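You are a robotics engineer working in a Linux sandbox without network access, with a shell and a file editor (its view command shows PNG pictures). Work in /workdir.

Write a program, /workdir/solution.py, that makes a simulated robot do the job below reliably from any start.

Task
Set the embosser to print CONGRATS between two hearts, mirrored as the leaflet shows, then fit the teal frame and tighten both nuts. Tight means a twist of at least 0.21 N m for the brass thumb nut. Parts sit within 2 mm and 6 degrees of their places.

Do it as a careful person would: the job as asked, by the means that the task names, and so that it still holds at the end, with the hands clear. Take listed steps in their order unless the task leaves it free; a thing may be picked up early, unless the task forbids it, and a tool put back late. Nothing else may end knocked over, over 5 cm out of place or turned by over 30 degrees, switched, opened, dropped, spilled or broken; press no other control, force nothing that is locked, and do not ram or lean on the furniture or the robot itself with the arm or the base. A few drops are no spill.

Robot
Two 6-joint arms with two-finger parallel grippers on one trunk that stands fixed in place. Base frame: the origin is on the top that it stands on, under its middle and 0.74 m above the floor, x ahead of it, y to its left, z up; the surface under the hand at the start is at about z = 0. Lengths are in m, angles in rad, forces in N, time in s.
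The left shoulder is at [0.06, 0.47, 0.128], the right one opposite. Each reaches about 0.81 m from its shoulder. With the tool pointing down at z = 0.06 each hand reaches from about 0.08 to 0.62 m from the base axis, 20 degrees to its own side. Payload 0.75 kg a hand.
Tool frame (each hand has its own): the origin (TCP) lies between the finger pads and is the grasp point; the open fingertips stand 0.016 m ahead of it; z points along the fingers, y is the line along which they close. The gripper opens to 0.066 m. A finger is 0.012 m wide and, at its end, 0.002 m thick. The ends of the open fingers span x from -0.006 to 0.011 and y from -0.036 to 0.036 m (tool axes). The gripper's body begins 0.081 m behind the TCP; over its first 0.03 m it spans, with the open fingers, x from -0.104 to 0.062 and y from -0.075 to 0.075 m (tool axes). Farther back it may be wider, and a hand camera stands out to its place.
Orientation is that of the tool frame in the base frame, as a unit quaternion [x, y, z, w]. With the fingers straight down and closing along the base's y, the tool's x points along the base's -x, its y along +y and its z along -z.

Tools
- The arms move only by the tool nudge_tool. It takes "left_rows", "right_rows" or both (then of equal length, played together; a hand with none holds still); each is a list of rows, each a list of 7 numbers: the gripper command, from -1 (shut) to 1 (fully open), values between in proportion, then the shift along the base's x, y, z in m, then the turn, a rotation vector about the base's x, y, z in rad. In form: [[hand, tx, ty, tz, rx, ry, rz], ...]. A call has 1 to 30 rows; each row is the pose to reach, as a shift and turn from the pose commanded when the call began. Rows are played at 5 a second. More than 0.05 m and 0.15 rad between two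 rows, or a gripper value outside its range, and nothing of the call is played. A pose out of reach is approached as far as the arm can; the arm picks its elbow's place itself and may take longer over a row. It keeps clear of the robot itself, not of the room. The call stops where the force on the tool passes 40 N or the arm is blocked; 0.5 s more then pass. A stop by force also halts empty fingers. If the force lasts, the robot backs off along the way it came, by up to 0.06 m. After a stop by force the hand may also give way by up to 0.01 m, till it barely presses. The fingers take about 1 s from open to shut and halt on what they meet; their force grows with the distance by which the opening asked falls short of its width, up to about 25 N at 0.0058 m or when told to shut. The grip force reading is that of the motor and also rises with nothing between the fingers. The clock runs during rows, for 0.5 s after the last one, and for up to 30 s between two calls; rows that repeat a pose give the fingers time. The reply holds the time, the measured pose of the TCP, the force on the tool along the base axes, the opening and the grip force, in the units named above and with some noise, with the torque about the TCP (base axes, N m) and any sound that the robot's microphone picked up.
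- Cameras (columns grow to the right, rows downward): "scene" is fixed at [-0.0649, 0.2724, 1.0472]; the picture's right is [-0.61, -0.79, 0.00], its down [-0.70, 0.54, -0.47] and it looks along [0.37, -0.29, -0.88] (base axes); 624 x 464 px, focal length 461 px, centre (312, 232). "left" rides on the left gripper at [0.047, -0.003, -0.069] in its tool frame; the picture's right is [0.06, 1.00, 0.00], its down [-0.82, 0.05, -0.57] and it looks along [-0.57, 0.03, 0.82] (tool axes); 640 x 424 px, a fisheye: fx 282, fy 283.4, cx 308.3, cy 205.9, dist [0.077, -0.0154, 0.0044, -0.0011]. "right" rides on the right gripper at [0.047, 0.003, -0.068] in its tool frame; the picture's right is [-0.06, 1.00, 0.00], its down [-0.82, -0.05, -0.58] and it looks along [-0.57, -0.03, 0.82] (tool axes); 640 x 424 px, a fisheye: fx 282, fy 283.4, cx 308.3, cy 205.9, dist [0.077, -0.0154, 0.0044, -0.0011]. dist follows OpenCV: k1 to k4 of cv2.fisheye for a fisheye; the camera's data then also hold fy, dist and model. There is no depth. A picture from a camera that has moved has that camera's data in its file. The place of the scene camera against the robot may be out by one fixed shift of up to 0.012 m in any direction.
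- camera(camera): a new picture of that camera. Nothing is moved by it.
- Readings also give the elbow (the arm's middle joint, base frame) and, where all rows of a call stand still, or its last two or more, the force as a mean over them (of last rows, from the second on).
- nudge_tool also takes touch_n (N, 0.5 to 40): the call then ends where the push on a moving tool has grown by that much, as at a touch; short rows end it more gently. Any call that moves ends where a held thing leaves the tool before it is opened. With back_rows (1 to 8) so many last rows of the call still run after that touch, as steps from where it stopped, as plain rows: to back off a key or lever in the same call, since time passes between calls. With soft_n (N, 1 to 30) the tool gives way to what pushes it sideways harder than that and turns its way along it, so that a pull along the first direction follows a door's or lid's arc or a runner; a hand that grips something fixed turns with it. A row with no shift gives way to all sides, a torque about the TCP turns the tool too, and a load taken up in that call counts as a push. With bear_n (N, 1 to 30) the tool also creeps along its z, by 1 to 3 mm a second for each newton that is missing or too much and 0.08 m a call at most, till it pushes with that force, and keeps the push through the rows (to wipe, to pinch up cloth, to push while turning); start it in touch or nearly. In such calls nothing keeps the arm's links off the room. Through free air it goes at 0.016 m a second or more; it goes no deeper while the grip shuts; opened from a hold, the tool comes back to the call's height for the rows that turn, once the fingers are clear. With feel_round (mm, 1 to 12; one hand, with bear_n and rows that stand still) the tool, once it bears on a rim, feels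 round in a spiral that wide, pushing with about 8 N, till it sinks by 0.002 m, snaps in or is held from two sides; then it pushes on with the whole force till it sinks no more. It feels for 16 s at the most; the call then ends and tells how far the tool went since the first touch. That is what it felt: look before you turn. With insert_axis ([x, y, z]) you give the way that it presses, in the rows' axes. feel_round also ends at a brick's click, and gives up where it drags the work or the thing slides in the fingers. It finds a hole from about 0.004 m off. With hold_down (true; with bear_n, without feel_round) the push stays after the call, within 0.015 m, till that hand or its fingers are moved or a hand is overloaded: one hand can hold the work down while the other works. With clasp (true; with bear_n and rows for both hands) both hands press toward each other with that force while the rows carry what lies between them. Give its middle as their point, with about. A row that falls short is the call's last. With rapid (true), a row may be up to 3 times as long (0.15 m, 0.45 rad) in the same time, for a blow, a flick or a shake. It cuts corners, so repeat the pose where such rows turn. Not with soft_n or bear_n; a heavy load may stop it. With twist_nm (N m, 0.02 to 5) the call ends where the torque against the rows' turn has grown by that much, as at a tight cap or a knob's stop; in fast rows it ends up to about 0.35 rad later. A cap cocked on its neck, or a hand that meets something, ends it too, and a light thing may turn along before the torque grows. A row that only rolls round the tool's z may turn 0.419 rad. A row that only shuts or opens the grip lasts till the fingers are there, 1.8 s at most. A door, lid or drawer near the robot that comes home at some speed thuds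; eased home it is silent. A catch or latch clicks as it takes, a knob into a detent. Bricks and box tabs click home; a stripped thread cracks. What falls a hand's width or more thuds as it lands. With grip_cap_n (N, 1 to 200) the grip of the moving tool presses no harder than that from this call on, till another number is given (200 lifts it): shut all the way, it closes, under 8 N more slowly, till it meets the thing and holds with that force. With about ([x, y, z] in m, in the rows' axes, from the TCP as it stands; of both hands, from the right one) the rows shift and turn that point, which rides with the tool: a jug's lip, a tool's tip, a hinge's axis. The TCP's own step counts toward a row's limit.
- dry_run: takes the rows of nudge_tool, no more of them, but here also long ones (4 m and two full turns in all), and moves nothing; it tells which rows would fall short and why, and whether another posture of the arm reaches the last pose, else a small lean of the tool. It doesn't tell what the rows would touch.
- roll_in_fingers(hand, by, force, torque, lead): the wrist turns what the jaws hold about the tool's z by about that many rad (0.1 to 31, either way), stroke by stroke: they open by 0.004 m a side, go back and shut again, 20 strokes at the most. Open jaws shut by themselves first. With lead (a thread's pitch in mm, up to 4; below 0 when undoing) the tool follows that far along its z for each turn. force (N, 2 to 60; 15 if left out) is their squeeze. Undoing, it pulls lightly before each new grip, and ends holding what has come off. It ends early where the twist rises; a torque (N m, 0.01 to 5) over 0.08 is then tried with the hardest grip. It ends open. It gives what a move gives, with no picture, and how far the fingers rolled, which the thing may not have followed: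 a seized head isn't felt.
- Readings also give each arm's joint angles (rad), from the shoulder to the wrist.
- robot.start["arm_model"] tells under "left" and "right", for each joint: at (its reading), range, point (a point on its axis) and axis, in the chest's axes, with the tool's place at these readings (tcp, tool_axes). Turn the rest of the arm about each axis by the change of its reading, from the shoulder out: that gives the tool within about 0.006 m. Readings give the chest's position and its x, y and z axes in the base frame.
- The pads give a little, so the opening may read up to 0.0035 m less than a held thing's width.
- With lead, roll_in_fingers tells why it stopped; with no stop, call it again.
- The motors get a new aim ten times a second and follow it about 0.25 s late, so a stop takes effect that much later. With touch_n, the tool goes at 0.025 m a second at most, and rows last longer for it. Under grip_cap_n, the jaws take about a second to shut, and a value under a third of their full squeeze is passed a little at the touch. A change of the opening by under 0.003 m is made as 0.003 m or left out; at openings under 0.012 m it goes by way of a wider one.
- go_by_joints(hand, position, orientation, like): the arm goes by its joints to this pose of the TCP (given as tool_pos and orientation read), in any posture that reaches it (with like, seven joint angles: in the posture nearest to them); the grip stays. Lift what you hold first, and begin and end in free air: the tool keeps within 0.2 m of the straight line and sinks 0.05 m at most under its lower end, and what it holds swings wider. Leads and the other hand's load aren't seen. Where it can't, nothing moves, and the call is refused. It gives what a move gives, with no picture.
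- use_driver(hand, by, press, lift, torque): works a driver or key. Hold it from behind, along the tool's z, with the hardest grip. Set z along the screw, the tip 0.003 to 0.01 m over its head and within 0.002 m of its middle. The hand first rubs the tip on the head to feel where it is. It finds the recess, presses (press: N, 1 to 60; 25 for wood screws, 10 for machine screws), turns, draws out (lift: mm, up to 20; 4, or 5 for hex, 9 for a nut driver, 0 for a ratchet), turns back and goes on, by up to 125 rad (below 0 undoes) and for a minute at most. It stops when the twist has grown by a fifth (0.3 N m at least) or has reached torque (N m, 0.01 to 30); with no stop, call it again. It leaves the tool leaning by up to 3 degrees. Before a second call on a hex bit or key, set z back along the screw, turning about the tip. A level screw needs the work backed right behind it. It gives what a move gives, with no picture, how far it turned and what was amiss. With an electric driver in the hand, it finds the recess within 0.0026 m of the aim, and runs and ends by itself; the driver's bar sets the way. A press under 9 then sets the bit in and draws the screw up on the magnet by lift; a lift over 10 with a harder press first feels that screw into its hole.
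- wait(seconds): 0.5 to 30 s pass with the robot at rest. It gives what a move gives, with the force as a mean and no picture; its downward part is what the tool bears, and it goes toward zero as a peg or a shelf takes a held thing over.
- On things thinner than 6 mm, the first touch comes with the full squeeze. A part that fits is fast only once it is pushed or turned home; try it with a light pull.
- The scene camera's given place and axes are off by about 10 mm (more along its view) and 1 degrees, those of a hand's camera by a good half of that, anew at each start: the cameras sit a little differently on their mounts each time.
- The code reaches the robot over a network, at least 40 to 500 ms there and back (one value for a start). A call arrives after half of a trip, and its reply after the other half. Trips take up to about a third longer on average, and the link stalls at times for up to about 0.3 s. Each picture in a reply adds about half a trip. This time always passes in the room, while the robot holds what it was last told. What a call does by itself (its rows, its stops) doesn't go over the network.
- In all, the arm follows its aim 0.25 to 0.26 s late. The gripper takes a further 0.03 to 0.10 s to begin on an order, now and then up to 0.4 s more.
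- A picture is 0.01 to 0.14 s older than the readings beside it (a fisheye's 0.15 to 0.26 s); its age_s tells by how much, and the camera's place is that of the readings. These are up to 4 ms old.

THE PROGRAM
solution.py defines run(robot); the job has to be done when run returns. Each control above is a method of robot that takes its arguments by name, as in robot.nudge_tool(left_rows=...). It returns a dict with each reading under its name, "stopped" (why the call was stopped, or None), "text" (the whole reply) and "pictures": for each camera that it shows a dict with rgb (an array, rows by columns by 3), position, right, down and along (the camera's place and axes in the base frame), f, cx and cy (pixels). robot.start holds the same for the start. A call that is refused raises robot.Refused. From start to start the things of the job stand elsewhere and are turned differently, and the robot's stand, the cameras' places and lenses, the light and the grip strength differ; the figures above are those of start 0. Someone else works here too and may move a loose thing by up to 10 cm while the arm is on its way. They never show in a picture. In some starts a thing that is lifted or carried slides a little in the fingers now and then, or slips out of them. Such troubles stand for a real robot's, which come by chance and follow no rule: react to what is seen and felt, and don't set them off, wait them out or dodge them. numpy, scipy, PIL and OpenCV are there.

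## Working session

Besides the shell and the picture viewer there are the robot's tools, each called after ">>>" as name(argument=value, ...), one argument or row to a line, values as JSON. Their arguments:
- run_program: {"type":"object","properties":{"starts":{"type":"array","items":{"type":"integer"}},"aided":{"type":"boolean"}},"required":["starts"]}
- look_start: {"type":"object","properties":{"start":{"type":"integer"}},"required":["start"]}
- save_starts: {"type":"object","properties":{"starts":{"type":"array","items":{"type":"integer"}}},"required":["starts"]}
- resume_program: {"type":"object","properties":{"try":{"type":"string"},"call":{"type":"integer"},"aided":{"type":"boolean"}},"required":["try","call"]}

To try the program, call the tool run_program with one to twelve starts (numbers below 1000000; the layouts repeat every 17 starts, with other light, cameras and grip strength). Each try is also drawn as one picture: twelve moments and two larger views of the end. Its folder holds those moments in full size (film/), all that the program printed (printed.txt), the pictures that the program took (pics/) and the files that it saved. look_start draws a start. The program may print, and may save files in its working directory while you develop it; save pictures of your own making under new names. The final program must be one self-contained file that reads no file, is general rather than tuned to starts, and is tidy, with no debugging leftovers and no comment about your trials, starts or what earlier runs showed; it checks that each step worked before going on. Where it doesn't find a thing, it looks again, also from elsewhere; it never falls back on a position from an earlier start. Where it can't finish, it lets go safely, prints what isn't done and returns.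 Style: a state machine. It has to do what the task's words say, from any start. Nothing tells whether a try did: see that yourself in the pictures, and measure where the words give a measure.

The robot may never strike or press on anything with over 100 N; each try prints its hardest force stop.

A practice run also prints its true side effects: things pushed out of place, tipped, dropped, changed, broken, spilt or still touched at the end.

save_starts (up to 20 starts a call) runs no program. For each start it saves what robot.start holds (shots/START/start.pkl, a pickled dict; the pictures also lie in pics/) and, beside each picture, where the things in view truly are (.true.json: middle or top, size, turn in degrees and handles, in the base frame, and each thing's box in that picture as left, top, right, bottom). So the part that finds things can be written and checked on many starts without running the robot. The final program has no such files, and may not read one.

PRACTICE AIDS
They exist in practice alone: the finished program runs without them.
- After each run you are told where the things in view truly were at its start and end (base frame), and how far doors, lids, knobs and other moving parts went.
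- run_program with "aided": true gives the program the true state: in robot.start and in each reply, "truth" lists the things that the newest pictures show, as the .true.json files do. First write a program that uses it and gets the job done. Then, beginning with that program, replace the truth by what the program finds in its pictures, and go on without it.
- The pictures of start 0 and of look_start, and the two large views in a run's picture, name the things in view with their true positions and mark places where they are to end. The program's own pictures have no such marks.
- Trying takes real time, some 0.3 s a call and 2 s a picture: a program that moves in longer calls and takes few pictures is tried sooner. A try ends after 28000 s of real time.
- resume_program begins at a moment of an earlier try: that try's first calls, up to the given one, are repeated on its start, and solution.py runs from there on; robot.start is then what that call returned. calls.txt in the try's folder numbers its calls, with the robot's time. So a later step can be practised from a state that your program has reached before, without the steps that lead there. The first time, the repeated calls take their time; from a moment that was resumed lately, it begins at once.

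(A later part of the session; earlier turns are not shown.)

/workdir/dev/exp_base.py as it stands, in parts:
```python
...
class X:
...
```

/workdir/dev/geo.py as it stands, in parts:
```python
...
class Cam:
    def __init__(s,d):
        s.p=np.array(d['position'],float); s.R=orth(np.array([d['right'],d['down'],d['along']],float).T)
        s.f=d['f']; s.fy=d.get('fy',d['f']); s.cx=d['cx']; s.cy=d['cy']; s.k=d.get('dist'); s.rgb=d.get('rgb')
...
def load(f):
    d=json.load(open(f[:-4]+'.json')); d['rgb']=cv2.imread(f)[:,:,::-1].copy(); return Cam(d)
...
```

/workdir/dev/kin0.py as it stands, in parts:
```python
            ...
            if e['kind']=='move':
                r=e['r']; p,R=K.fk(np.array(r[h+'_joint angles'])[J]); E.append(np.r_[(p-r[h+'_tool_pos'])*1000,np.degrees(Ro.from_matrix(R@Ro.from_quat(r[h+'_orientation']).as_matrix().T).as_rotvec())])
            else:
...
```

View /workdir/dev/a.png

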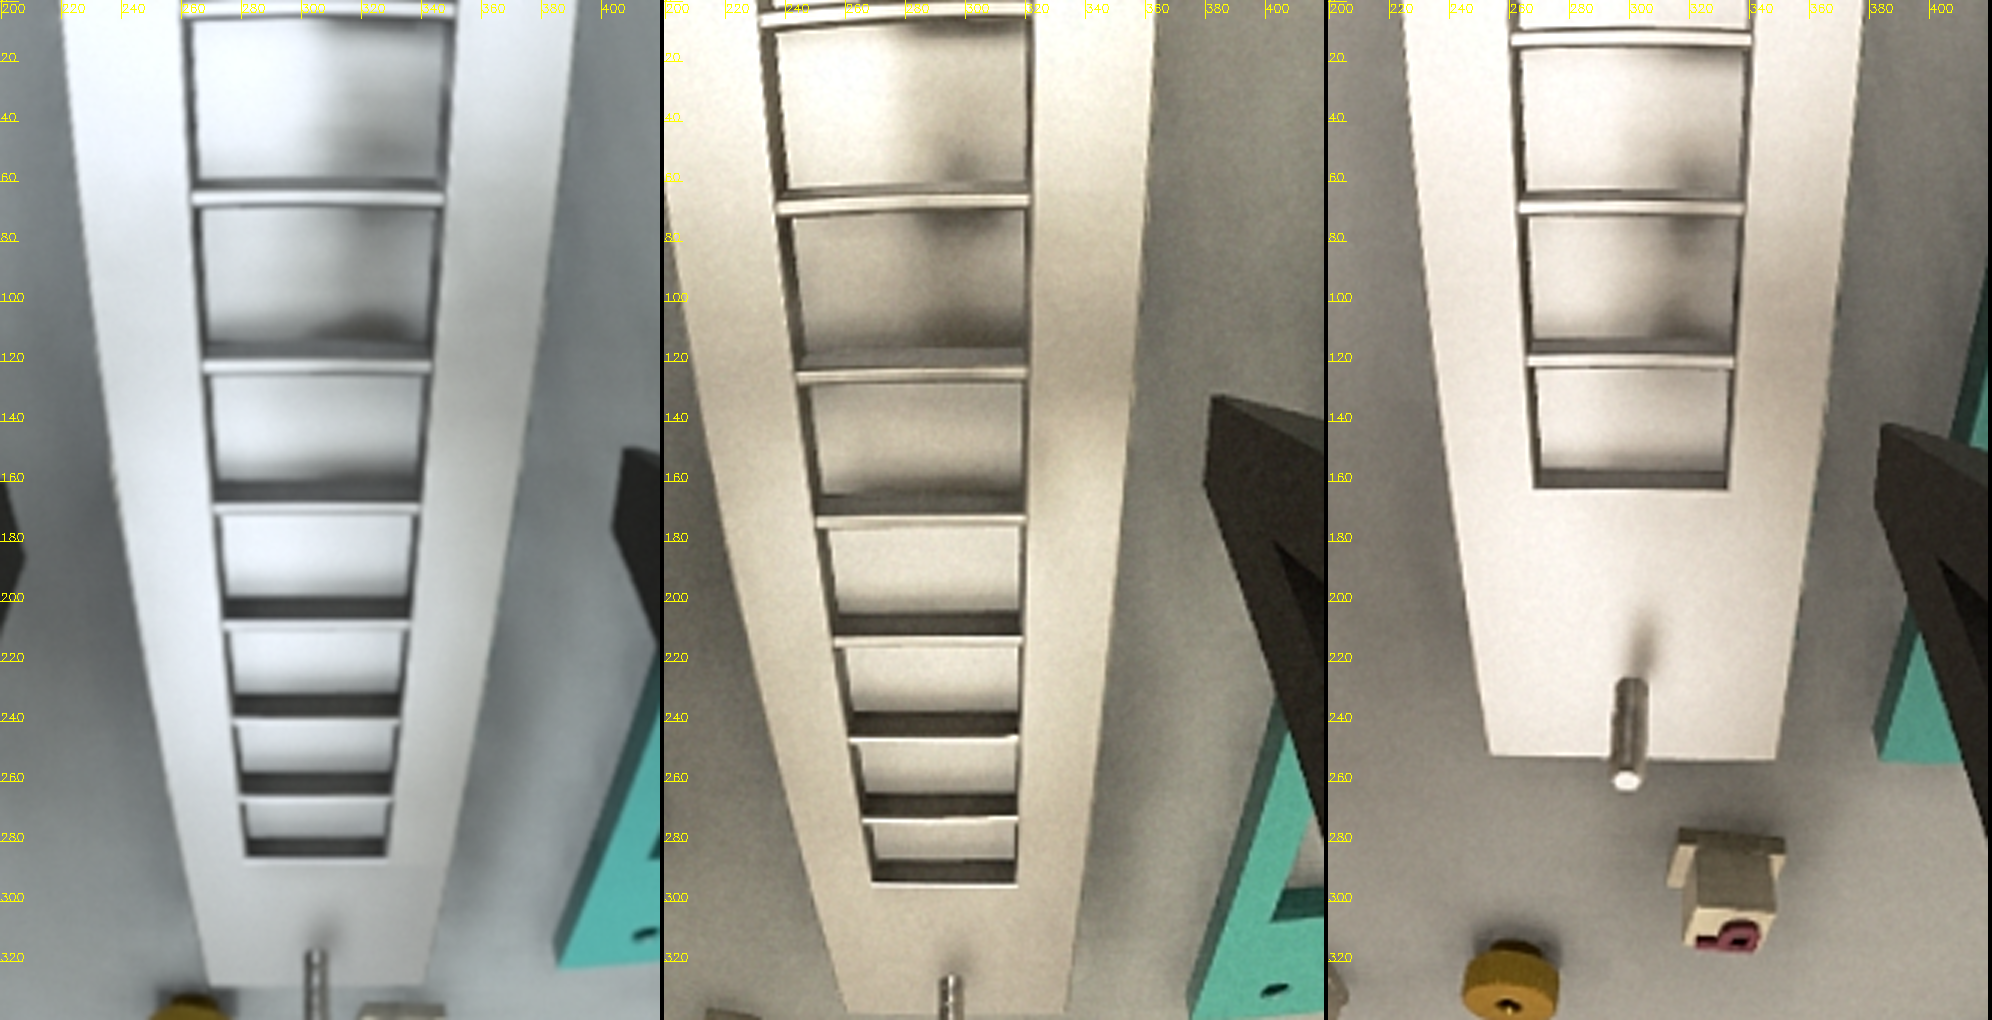

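View /workdir/dev/b.png

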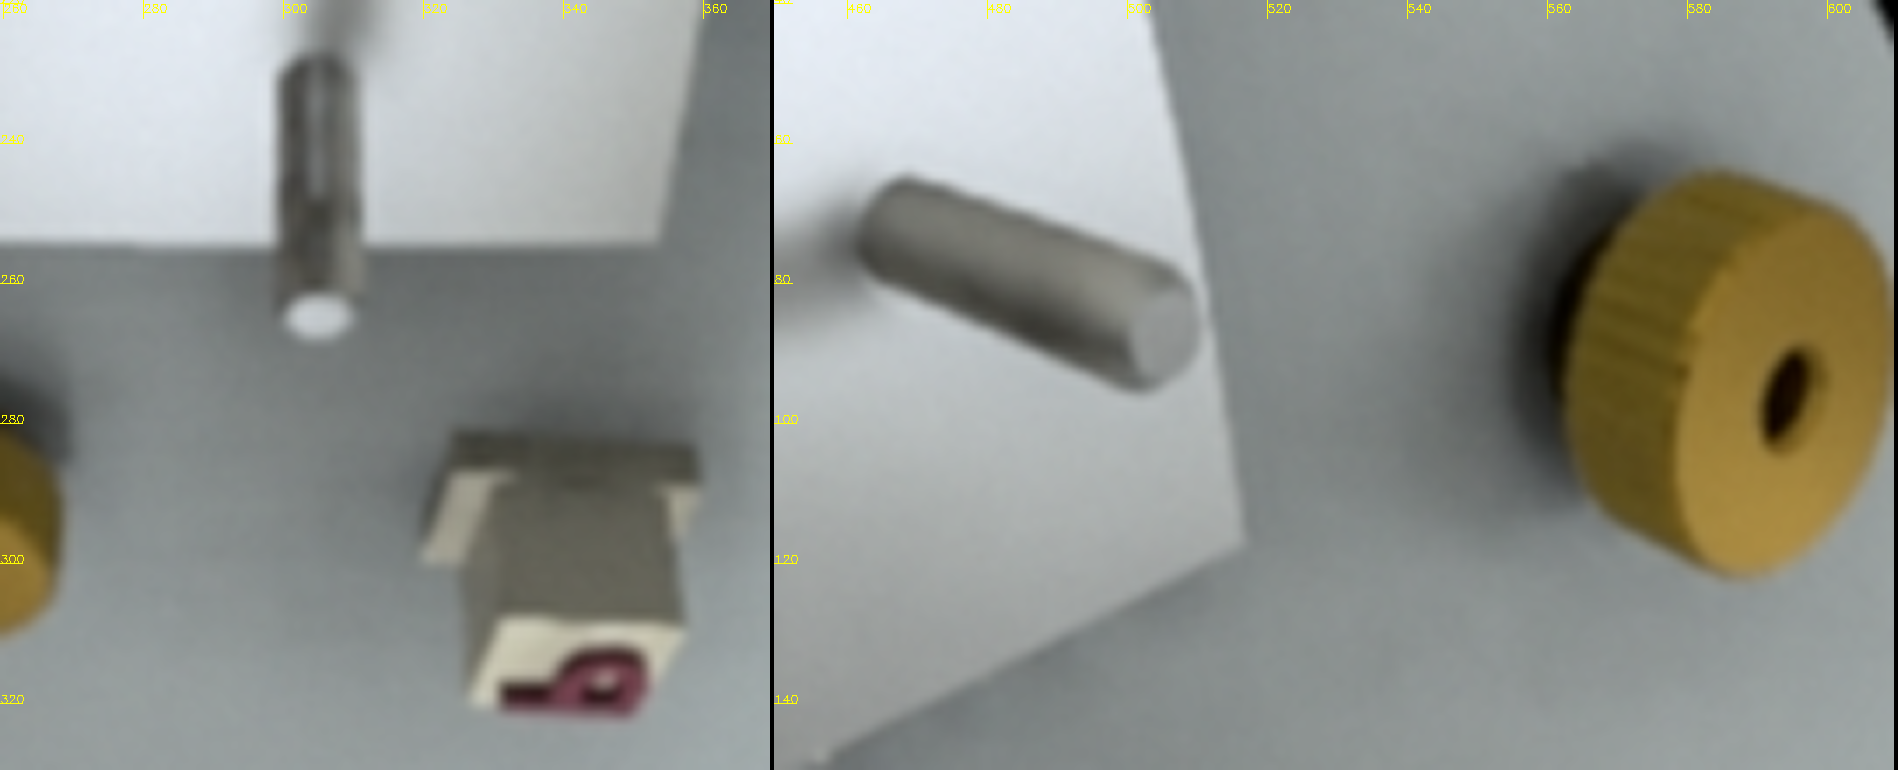

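```bash
mkdir -p /workdir/src; cd /workdir; cat > src/a_math.py <<'E'
import math

import cv2
import numpy as np
from scipy.optimize import least_squares, linear_sum_assignment
from scipy.spatial.transform import Rotation

MM = 0.001
DEG = math.pi / 180
X_AXIS, Y_AXIS, UP = np.eye(3)


# ---------------------------------------------------------------- rigid motions

def rot(vector):
    return cv2.Rodrigues(np.asarray(vector, float))[0]


def rotvec(matrix):
    return Rotation.from_matrix(matrix).as_rotvec()


def pose(R=None, p=(0, 0, 0)):
    T = np.eye(4)
    if R is not None:
        T[:3, :3] = R
    T[:3, 3] = p
    return T


def shift(x=0.0, y=0.0, z=0.0):
    return pose(None, (x, y, z))


def flat(x, y, yaw, z=0.0):
    return pose(rot(UP * yaw), (x, y, z))


def yaw_of(T):
    return math.atan2(T[1, 0] - T[0, 1], T[0, 0] + T[1, 1])


def tilt_of(T):
    return math.acos(np.clip(T[2, 2], -1, 1))


def inv(T):
    return pose(T[:3, :3].T, -T[:3, :3].T @ T[:3, 3])


def apply(T, points):
    return np.asarray(points, float) @ T[:3, :3].T + T[:3, 3]


def step_to_pose(step):
    return pose(rot(step[3:]), step[:3])


def pose_to_step(T):
    return np.r_[T[:3, 3], rotvec(T[:3, :3])]


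def adjoint(T):
    """Carries a small step (shift, turn) from T's own axes into the axes that T is given in."""
    R, p = T[:3, :3], T[:3, 3]
    return np.block([[R, np.cross(p, R.T).T], [np.zeros((3, 3)), R]])


def spread(*sigmas):
    return np.diag(np.square(sigmas))


def wrap(angle):
    return (angle + math.pi) % (2 * math.pi) - math.pi


def unit(v):
    v = np.asarray(v, float)
    return v / (np.linalg.norm(v, axis=-1, keepdims=True) + 1e-12)


def orthonormal(columns):
    u, _, vt = np.linalg.svd(np.array(columns, float).T)
    return u @ vt

E
cat > src/b_edges.py <<'E'

# ---------------------------------------------------------------- pictures and outline fitting

class Lens:
    """The fisheye of a hand camera."""

    def __init__(self, picture):
        self.f = np.array([picture["f"], picture.get("fy", picture["f"])], float)
        self.c = np.array([picture["cx"], picture["cy"]], float)
        self.k = np.array(picture["dist"], float)
        self.shape = picture["rgb"].shape[:2]
        v, u = np.mgrid[:self.shape[0], :self.shape[1]]
        self.grid = self.rays(np.stack([u, v], -1)).astype(np.float32)
        self.inside = self.grid[..., 2] > math.cos(60 * DEG)

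    def _bend(self, t):
        t2 = t * t
        return 1 + t2 * (self.k[0] + t2 * (self.k[1] + t2 * (self.k[2] + t2 * self.k[3])))

    def project(self, X):
        r = np.hypot(X[..., 0], X[..., 1]) + 1e-12
        t = np.minimum(np.arctan2(r, X[..., 2]), 1.6)
        return X[..., :2] * (t * self._bend(t) / r)[..., None] * self.f + self.c

    def rays(self, uv):
        xy = (np.asarray(uv, float) - self.c) / self.f
        bent = np.linalg.norm(xy, axis=-1) + 1e-12
        t = bent
        for _ in range(10):
            t = bent / self._bend(t)
        return np.concatenate([xy * (np.sin(t) / bent)[..., None], np.cos(t)[..., None]], -1)


class Photo:
    """A white-balanced picture with one channel for each colour that matters."""

    def __init__(self, rgb, lens):
        self.lens = lens
        img = cv2.GaussianBlur(rgb.astype(np.float32), (0, 0), 0.6)
        some = img[::4, ::4][lens.inside[::4, ::4]]
        top = some.max(1)
        grey = some[(top > 0.55 * np.percentile(top, 75)) & (top < 250)]
        chroma = np.log(grey[:, [0, 2]] + 1) - np.log(grey[:, 1:2] + 1)
        cast = np.median(chroma, 0)
        for radius in (0.15, 0.08, 0.05):
            near = np.linalg.norm(chroma - cast, axis=1) < radius
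            if near.any():
                cast = np.median(chroma[near], 0)
        level = np.median(grey[:, 1])
        balanced = img / (np.exp([cast[0], 0, cast[1]]) * level).astype(np.float32)
        red, green, blue = np.log(balanced + 0.08).transpose(2, 0, 1)
        self.clipped = img.max(2) > 249
        self.channels = {"light": np.log(balanced.mean(2) + 0.25), "red": red - green,
                         "teal": (green + blue) / 2 - red, "gold": (red + green) / 2 - blue}
        self.light = balanced.mean(2)
        self.clear = lens.inside.copy()

    def sample(self, channel, uv):
        uv = np.asarray(uv, np.float32)
        return cv2.remap(self.channels[channel], uv[..., 0], uv[..., 1], cv2.INTER_LINEAR,
                         borderMode=cv2.BORDER_REPLICATE)

    def shows(self, uv):
        h, w = self.clear.shape
        u, v = np.round(uv[..., 0]).astype(int), np.round(uv[..., 1]).astype(int)
        return (u > 1) & (u < w - 2) & (v > 1) & (v < h - 2) & self.clear[v.clip(0, h - 1), u.clip(0, w - 1)]


CHANNELS = ("light", "red", "teal", "gold")


class Outline:
    """Sample points on the edges of a part, in its own frame.

    Each has its tangent, the way along which the channel rises (zero if either way may),
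    and a face that must look at the camera. Boxes (low and high corner) hide what lies behind them.
    """

    def __init__(self, boxes=()):
        self.rows = np.zeros((0, 14))
        self.boxes = [(np.eye(4), np.array(lo, float), np.array(hi, float)) for lo, hi in boxes]

    def add(self, points, tangents, rising=(0, 0, 0), face=(0, 0, 0), channel="light", tag=0):
        rows = np.zeros((len(points), 14))
        rows[:, 0:3], rows[:, 3:6], rows[:, 6:9], rows[:, 9:12] = points, unit(tangents), rising, unit(face)
        rows[:, 12], rows[:, 13] = CHANNELS.index(channel), tag
        self.rows = np.vstack([self.rows, rows])

    def line(self, a, b, gap, *args, trim=1.2 * MM, **kwargs):
        a, b = np.array(a, float), np.array(b, float)
        length = np.linalg.norm(b - a)
        count = max(1, round((length - 2 * trim) / gap))
        along = (trim + (np.arange(count) + 0.5) / count * (length - 2 * trim)) / length
        self.add(a + along[:, None] * (b - a), b - a, *args, **kwargs)

    def circle(self, centre, radius, count, outward, **kwargs):
        angles = np.arange(count) * 2 * math.pi / count
        out = np.stack([np.cos(angles), np.sin(angles), 0 * angles], 1)
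        self.add(np.array(centre) + radius * out, np.cross(UP, out), outward * out, **kwargs)

    def joined(self, other, T=np.eye(4)):
        both = Outline()
        rows = other.rows.copy()
        rows[:, :12] = (rows[:, :12].reshape(-1, 4, 3) @ T[:3, :3].T).reshape(-1, 12)
        rows[:, :3] += T[:3, 3]
        both.rows = np.vstack([self.rows, rows])
        both.boxes = self.boxes + moved_boxes(other.boxes, T)
        return both


def moved_boxes(boxes, T):
    return [(T @ B, lo, hi) for B, lo, hi in boxes]


def hidden(points, eye, boxes, grow=0.0):
    """Which points lie behind one of the boxes, seen from the eye."""
    out = np.zeros(len(points), bool)
    for B, lo, hi in boxes:
        back = inv(B)
        start = apply(back, points)
        way = apply(back, eye) - start
        way[np.abs(way) < 1e-9] = 1e-9
        a, b = (lo - grow - start) / way, (hi + grow - start) / way
        enter, leave = np.minimum(a, b).max(1), np.maximum(a, b).min(1)
        out |= (enter < leave) & (leave > 0) & (enter < 1)
    return out


class Fit:
    """Result of an outline fit: pose in the camera, its information, and how much of the outline matched."""

    def __init__(self, T, info, rows, error):
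        self.T, self.info, self.rows, self.error = T, info, rows, error
        self.count = int(np.sum(error < 1.0))
        self.share = self.count / max(len(error), 1)

    def share_of(self, tag):
        error = self.error[self.rows[:, 13] == tag]
        return float(np.mean(error < 1.0)) if len(error) else 0.0


def edge_candidates(photo, outline, T, reach, blockers, far):
    """For each visible outline point: the edges along its normal, and how a small step moves it there."""
    rows, eye = outline.rows, inv(T)[:3, 3]
    to_eye = eye - rows[:, :3]
    uv = photo.lens.project(apply(T, rows[:, :3]))
    keep = photo.shows(uv) & (np.sum(unit(to_eye) * rows[:, 9:12], 1) >= np.where(rows[:, 9:12].any(1), 0.06, -1))
    keep &= np.linalg.norm(to_eye, axis=1) < far
    keep[keep] = ~hidden(rows[keep, :3], eye, outline.boxes, -0.15 * MM)
    keep[keep] = ~hidden(rows[keep, :3], eye, blockers, 1.2 * MM)
    rows, uv = rows[keep], uv[keep]
    if len(rows) < 6:
        return None
    points = rows[:, :3]
    flow = np.stack([(photo.lens.project(apply(T, points + 1e-5 * axis)) - uv) / 1e-5 for axis in np.eye(3)], -1)
    tangent = unit(np.einsum("nij,nj->ni", flow, rows[:, 3:6]))
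    normal = tangent[:, ::-1] * [-1, 1]
    across = np.einsum("ni,nij->nj", normal, flow)
    sign = np.sign(np.sum(across * rows[:, 6:9], 1))
    s = np.arange(-reach - 1.5, reach + 1.6, 0.5)
    slope = np.zeros((len(rows), len(s) - 4))
    for index in np.unique(rows[:, 12]):
        mine = rows[:, 12] == index
        line = uv[mine, None] + normal[mine, None] * s[:, None]
        profile = sum(photo.sample(CHANNELS[int(index)], line + side * tangent[mine, None]) for side in (-1.2, 0, 1.2))
        slope[mine] = (profile[:, 4:] + profile[:, 3:-1] - profile[:, 1:-3] - profile[:, :-4]) / 9
    slope = np.where(sign[:, None] == 0, np.abs(slope), slope * sign[:, None])
    before, here, after = slope[:, :-2], slope[:, 1:-1], slope[:, 2:]
    peaks = np.where((here > before) & (here >= after) & (here > 0.008), here, 0)
    place = s[3:-3] + 0.25 * (before - after) / np.minimum(before - 2 * here + after, -1e-9)
    best = np.argsort(-peaks, 1)[:, :4]
    peaks, place = np.take_along_axis(peaks, best, 1), np.take_along_axis(place, best, 1)
    weight = peaks / (peaks + 0.02) * np.sqrt(peaks / (peaks[:, :1] + 1e-9))
    return rows, np.hstack([across, np.cross(points, across)]), np.where(peaks > 0, place, 1e3), weight


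def fit_outline(photo, outline, T, cov, blockers=(), far=0.6, starts=60):
    """Finds a part near the pose T (in the camera), which is uncertain by cov (in the part's axes)."""
    prior = np.linalg.inv(cov)
    rng = np.random.default_rng(0)
    total = np.zeros(6)
    found = edge_candidates(photo, outline, T, 1, blockers, far)
    if found is None:
        return None
    wide = float(np.clip(2.5 * np.sqrt(np.percentile(np.einsum("ni,ij,nj->n", found[1], cov, found[1]), 80)), 3, 40))
    for reach, tries, widths in ((wide, starts, np.geomspace(max(wide / 4, 1.5), 1.0, 9)),
                                 (max(3.0, wide / 4), 1, (1.5, 1.0, 1.0, 0.7)), (2.5, 1, (0.7, 0.6, 0.5, 0.5))):
        found = edge_candidates(photo, outline, T @ step_to_pose(total), round(reach), blockers, far)
        if found is None:
            return None
        rows, J, place, weight = found
        outer = (J[:, :, None] * J[:, None, :]).reshape(len(J), 36)
        steps = rng.standard_normal((tries, 6)) @ np.linalg.cholesky(cov).T
        steps[0] = 0
        for width in widths:
            miss = place - (steps @ J.T)[..., None]
            pull = weight / (1 + (miss / width) ** 2) ** 2
            trust = pull / (pull.sum(2, keepdims=True) + 0.1) / (2 * width ** 2)
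            info = (trust.sum(2) @ outer).reshape(-1, 6, 6)
            force = (trust * miss).sum(2) @ J - (steps + total) @ prior
            steps = steps + np.linalg.solve(info + prior, force[..., None])[..., 0]
        miss = place - (steps @ J.T)[..., None]
        score = (weight / (1 + miss ** 2)).max(2).sum(1)
        best = int(np.argmax(score - 0.5 * np.einsum("mi,ij,mj->m", steps + total, prior, steps + total)))
        total = pose_to_step(step_to_pose(total) @ step_to_pose(steps[best]))
    return Fit(T @ step_to_pose(total), info[best], rows, np.abs(miss[best]).min(1))

E
cat > dev/lib.py <<'E'
import glob,os,json,pickle,sys
exec(''.join(open(f).read() for f in sorted(glob.glob('/workdir/src/*.py'))))
np.set_printoptions(precision=3,suppress=True,linewidth=190)
_L={}
def lens_of(p):
    k=(p['f'],p['cx'],p['cy'])
    if k not in _L: _L[k]=Lens(p)
    return _L[k]
def camT(p): return pose(orthonormal([p['right'],p['down'],p['along']]),p['position'])
def toolT(r,h): return pose(Rotation.from_quat(r[h+'_orientation']).as_matrix(),r[h+'_tool_pos'])
def loadpic(f):
    d=json.load(open(f[:-4]+'.json')); d['rgb']=cv2.imread(f)[:,:,::-1].copy(); return d
def big(rgb,sc): return cv2.resize(np.ascontiguousarray(rgb[:,:,::-1]),None,fx=sc,fy=sc,interpolation=cv2.INTER_CUBIC)
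def dots(im,uv,col,sc,r=1):
    for u in np.atleast_2d(uv):
        if np.all(np.abs(u)<5000): cv2.circle(im,tuple(np.round(((u+.5)*sc-.5)*16).astype(int).tolist()),r*16,col,-1,cv2.LINE_AA,4)
def drawfit(im,lens,fit,sc):
    if fit is None: return
    uv=lens.project(apply(fit.T,fit.rows[:,:3])); dots(im,uv[fit.error<1],(0,255,0),sc); dots(im,uv[fit.error>=1],(0,0,255),sc)
def sheet(ims,cols,name):
    ims=list(ims); H=max(i.shape[0] for i in ims); W=max(i.shape[1] for i in ims)
    ims=[np.pad(i,((0,H-i.shape[0]),(0,W-i.shape[1]),(0,0))) for i in ims]
    while len(ims)%cols: ims.append(np.zeros_like(ims[0]))
    cv2.imwrite(name,np.vstack([np.hstack(ims[k:k+cols]) for k in range(0,len(ims),cols)]))
def label(im,t,y=15,col=(0,255,255)): cv2.putText(im,str(t),(4,y),0,.5,col,1,cv2.LINE_AA); return im
def nominal_mount(h):
    return pose(Rotation.from_euler('xyz',[-35.08,0,86.55 if h=='left' else 93.45],True).as_matrix(),[.0471,-.0026 if h=='left' else .0026,-.0684])
E
cat > dev/finger0.py <<'E'
exec(open('dev/lib.py').read())
L=pickle.load(open('runs/004_start12/log.pkl','rb'))
ims=[]
P=[e for e in L if e['kind']=='pic' and e['h']=='right']
for e in [P[0],P[19],P[20],P[21]]:
    p=e['r']['pictures']['right']; print(e['last']['right_opening'])
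    im=big((np.clip(p['rgb']/255.*2.0,0,1)**.7*255).astype(np.uint8),1.5); ims.append(im)
sheet(ims,2,'dev/a.png')
for e in P[::4]:
    p=e['r']['pictures']['right']; g=p['rgb'].reshape(-1,3); g=g[g.max(1)>90]; print(np.median(g,0),np.median(g[:,0]/g[:,1]),np.median(g[:,2]/g[:,1]))
E
python3 dev/finger0.py
```

```text
0.066
0.0499
0.033
0.0179
[170. 161. 146.] 1.0506329113924051 0.9102564102564102
[172. 165. 150.] 1.0465116279069768 0.9139072847682119
[158. 152. 138.] 1.0452261306532664 0.9142857142857143
[166. 160. 147.] 1.0445859872611465 0.9155844155844156
[148. 147. 133.] 1.044871794871795 0.9119496855345912
[171. 165. 150.] 1.0451612903225806 0.9151515151515152
[153. 148. 134.] 1.045 0.9144736842105263
[163. 158. 143.] 1.0454545454545454 0.9144385026737968
[155. 150. 136.] 1.0454545454545454 0.9141414141414141
```

View /workdir/dev/a.png

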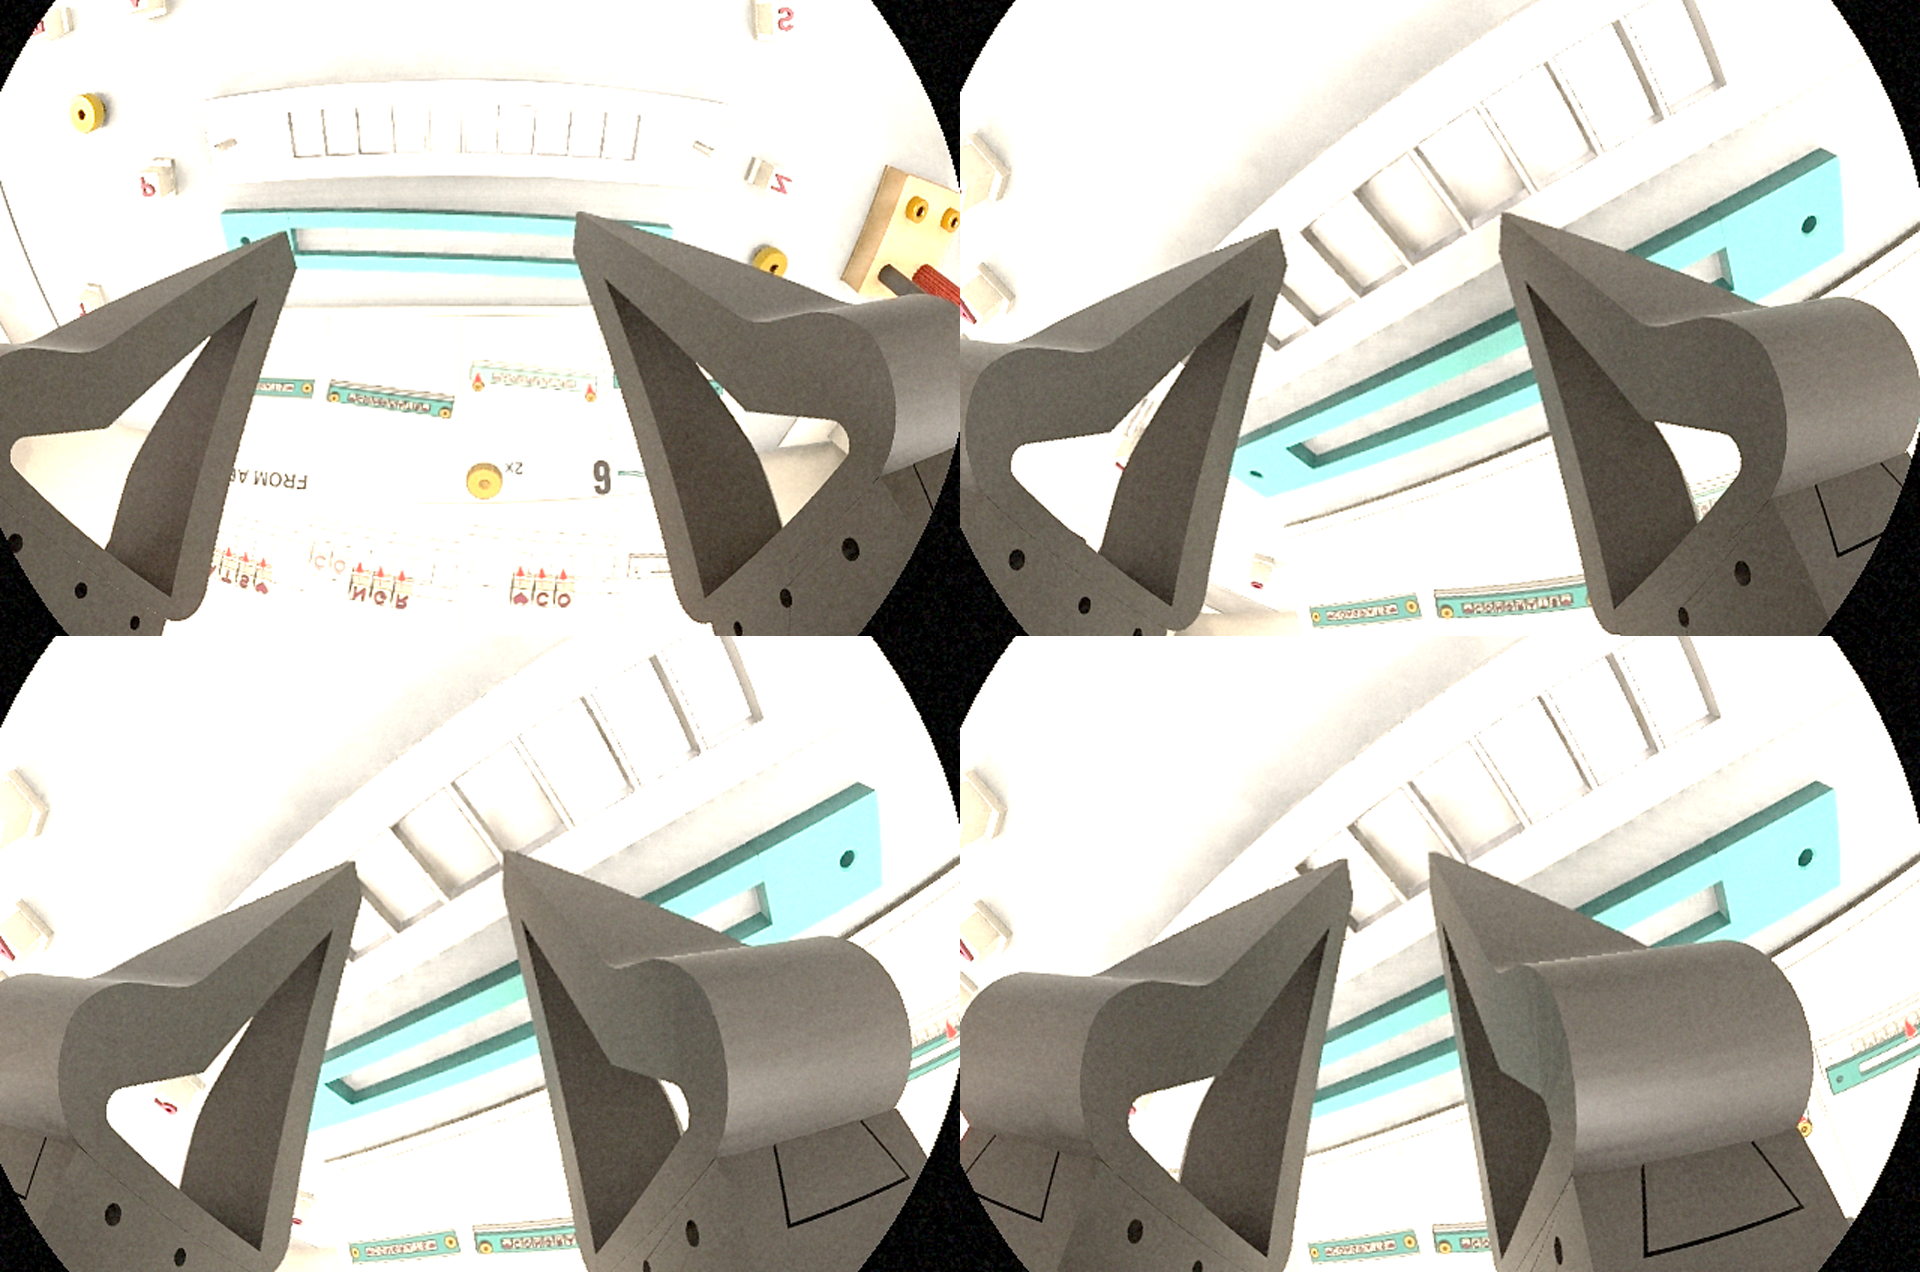

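```bash
cd /workdir; cat > dev/finger1.py <<'E'
exec(open('dev/lib.py').read())
L=pickle.load(open('runs/004_start12/log.pkl','rb'))
P=[e for e in L if e['kind']=='pic' and e['h']=='right']; P=[P[0],P[19],P[20],P[21]]
lens=lens_of(P[0]['r']['pictures']['right']); W=[e['last']['right_opening'] for e in P]
# features: hole vertex, kink, hole bottom corner, screw1, screw2, tip far corner
F={(0,-1):[(257,299),(106,428),(171,597),(15,543),(81,591),(296,267)],(0,1):[(606,278),(745,411),(707,597),(850,549),(786,597),(574,247)],
(1,-1):[(1253,296),(1111,432),(1171,607),(1017,559),(1084,605),(1286,265)],(1,1):[(1526,282),(1654,421),(1616,609),(1743,573),(1683,616),(1501,249)],
(2,-1):[(331,930),(203,1073),(261,1251),(112,1214),(180,1256),(360,899)],(2,1):[(525,921),(611,1063),(596,1254),(692,1232),None,(505,887)],
(3,-1):[(1329,928),(1213,1076),(1268,1256),(1135,1231),None,(1352,897)],(3,1):[(1444,924),(1500,1071),(1496,1260),(1558,1250),None,(1431,889)]}
obs=[(k,s,i,(np.array(u)-[960*(k%2),636*(k//2)]+.5)/1.5-.5) for (k,s),us in F.items() for i,u in enumerate(us) if u]
M0=nominal_mount('right')
def f(x):
    M=step_to_pose(x[:6])@M0; xz=x[6:].reshape(-1,2)
    return np.r_[np.concatenate([lens.project(apply(inv(M),[xz[i,0],s*W[k]/2,xz[i,1]]))-u for k,s,i,u in obs]),x[[0,2,4]]*1e4]
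r=least_squares(f,np.r_[np.zeros(6),np.tile([0,-.02],6)]); print(r.x[:3]*1000,r.x[3:6]/DEG,r.x[6:].reshape(-1,2)*1000,np.abs(r.fun).mean(),np.abs(r.fun).max())
M=step_to_pose(r.x[:6])@M0; pickle.dump(M,open('dev/M12.pkl','wb'))
xs=np.arange(-25,40,.1)*MM; zs=np.arange(-75,25,.1)*MM; X,Z=np.meshgrid(xs,zs); ims=[]
for k,s in[(0,-1),(0,1),(1,1)]:
    uv=lens.project(apply(inv(M),np.stack([X,X*0+s*W[k]/2,Z],-1))).astype(np.float32)
    im=(np.clip(P[k]['r']['pictures']['right']['rgb'][:,:,::-1]/255.*2,0,1)**.7*255).astype(np.uint8)
    im=cv2.remap(im,uv[...,0],uv[...,1],cv2.INTER_CUBIC)
    for x in range(-20,40,10): cv2.line(im,((x+25)*10,0),((x+25)*10,1000),(255,200,0)); cv2.putText(im,str(x),((x+25)*10,12),0,.4,(0,0,255))
    for z in range(-70,25,10): cv2.line(im,(0,(z+75)*10),(650,(z+75)*10),(255,200,0)); cv2.putText(im,str(z),(0,(z+75)*10),0,.4,(0,0,255))
    ims.append(im)
sheet(ims,3,'dev/a.png')
E
python3 dev/finger1.py
```

```text
[ 0.     6.134 -0.   ] [-1.599 -0.    -2.165] [[  7.709  -5.685]
 [ 19.857 -47.428]
 [ -0.807 -56.894]
 [ 22.86  -62.373]
 [ 12.1   -61.842]
 [  2.189  16.849]] 5.305467432015889 36.13821750495043
```

View /workdir/dev/a.png

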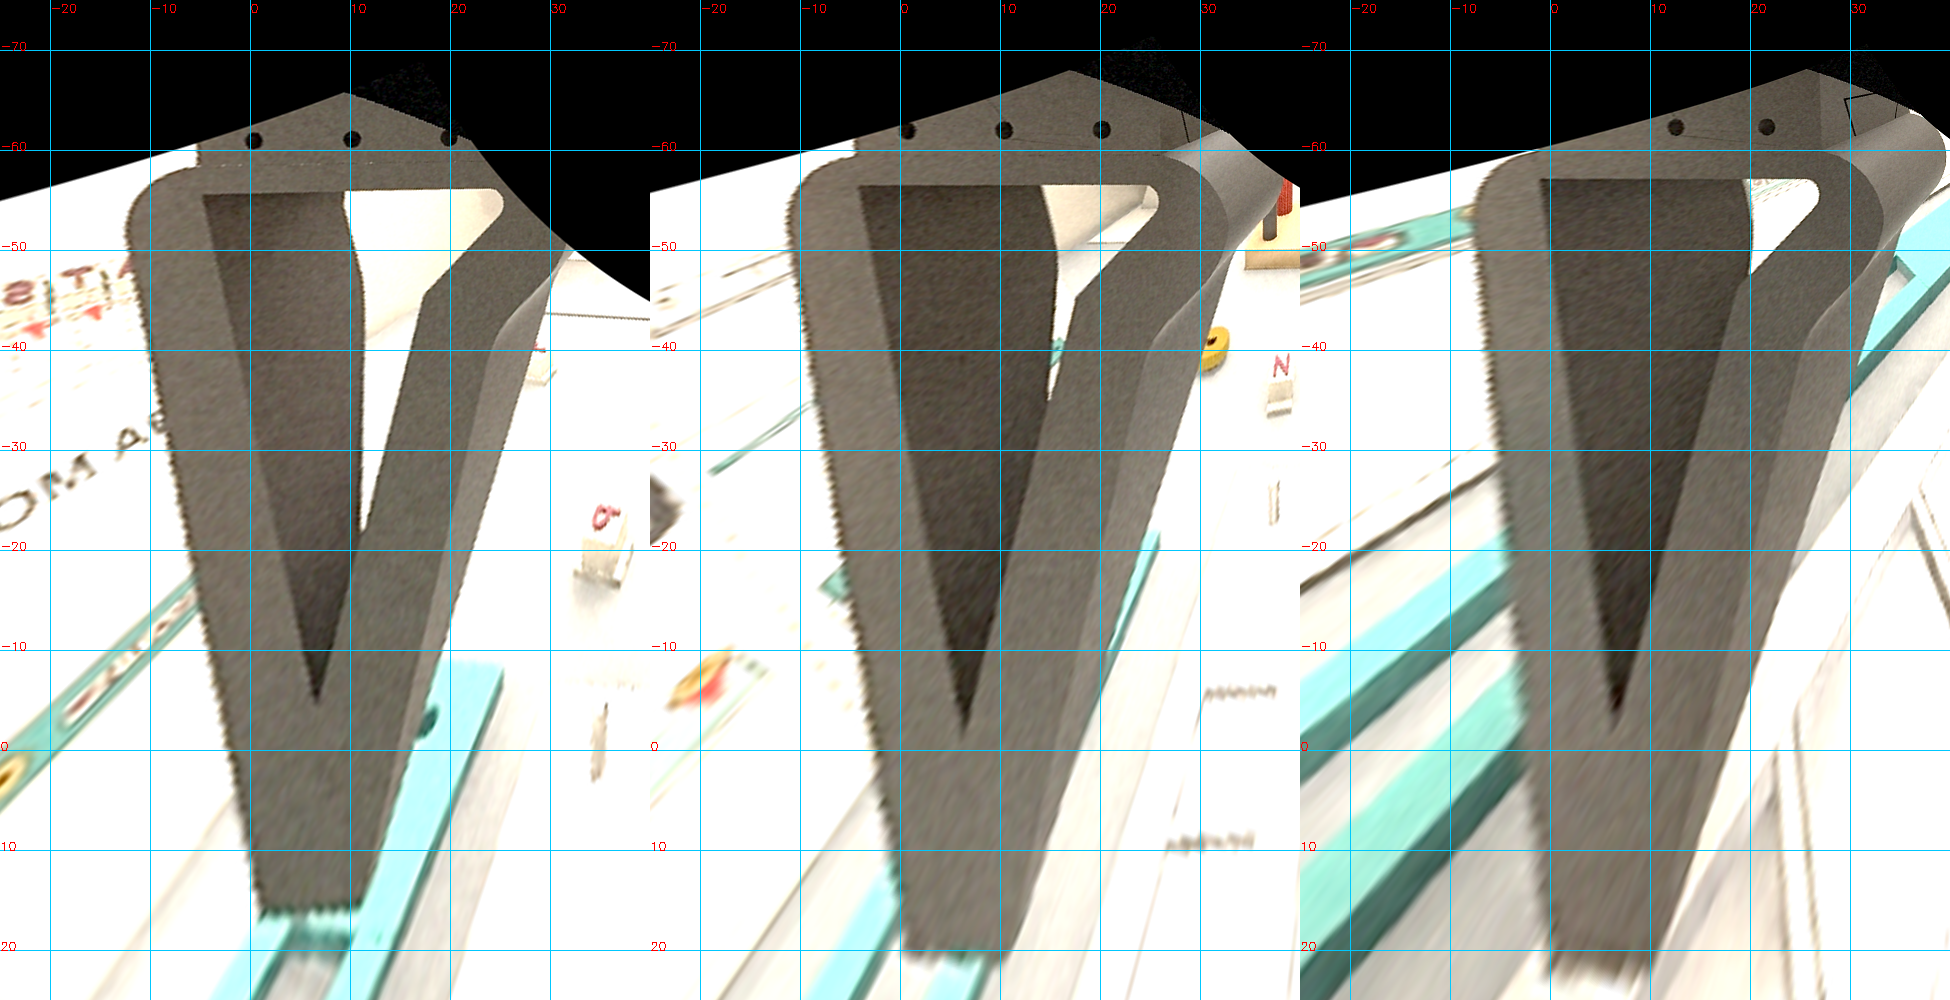

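```bash
cd /workdir; python3 - <<'E'
s=open('dev/finger1.py').read()
s=s.replace("xz=x[6:].reshape(-1,2)","xz=x[6:].reshape(-1,3)").replace("s*W[k]/2,xz[i,1]]","s*(W[k]/2+xz[i,2]),xz[i,1]]").replace("np.tile([0,-.02],6)","np.tile([0,-.02,0],6)").replace("r.x[6:].reshape(-1,2)*1000","r.x[6:].reshape(-1,3)*1000")
s=s.replace("xs=np.arange(-25","q=r.x[6:].reshape(-1,3); pl=np.linalg.lstsq(np.c_[q[:,:2],np.ones(6)],q[:,2],rcond=None)[0]; print('plane',pl*[1,1,1000],(np.c_[q[:,:2],np.ones(6)]@pl-q[:,2])*1000)\nxs=np.arange(-25")
s=s.replace("X*0+s*W[k]/2","s*(W[k]/2+pl[0]*X+pl[1]*Z+pl[2])")
open('dev/finger1.py','w').write(s)
E
python3 dev/finger1.py
```

```text
[-0.     7.142 -0.   ] [-0.43   0.     0.066] [[  4.166   0.222   2.325]
 [ 12.265 -41.545   6.515]
 [-13.911 -53.819   6.632]
 [ 13.769 -60.166   8.173]
 [  2.317 -60.131   7.681]
 [  1.993  17.586   0.24 ]] 0.6138455234797813 4.999749818947407
plane [ 0.038 -0.095  2.005] [-0.184 -0.108 -0.05   0.057  0.113  0.173]
```

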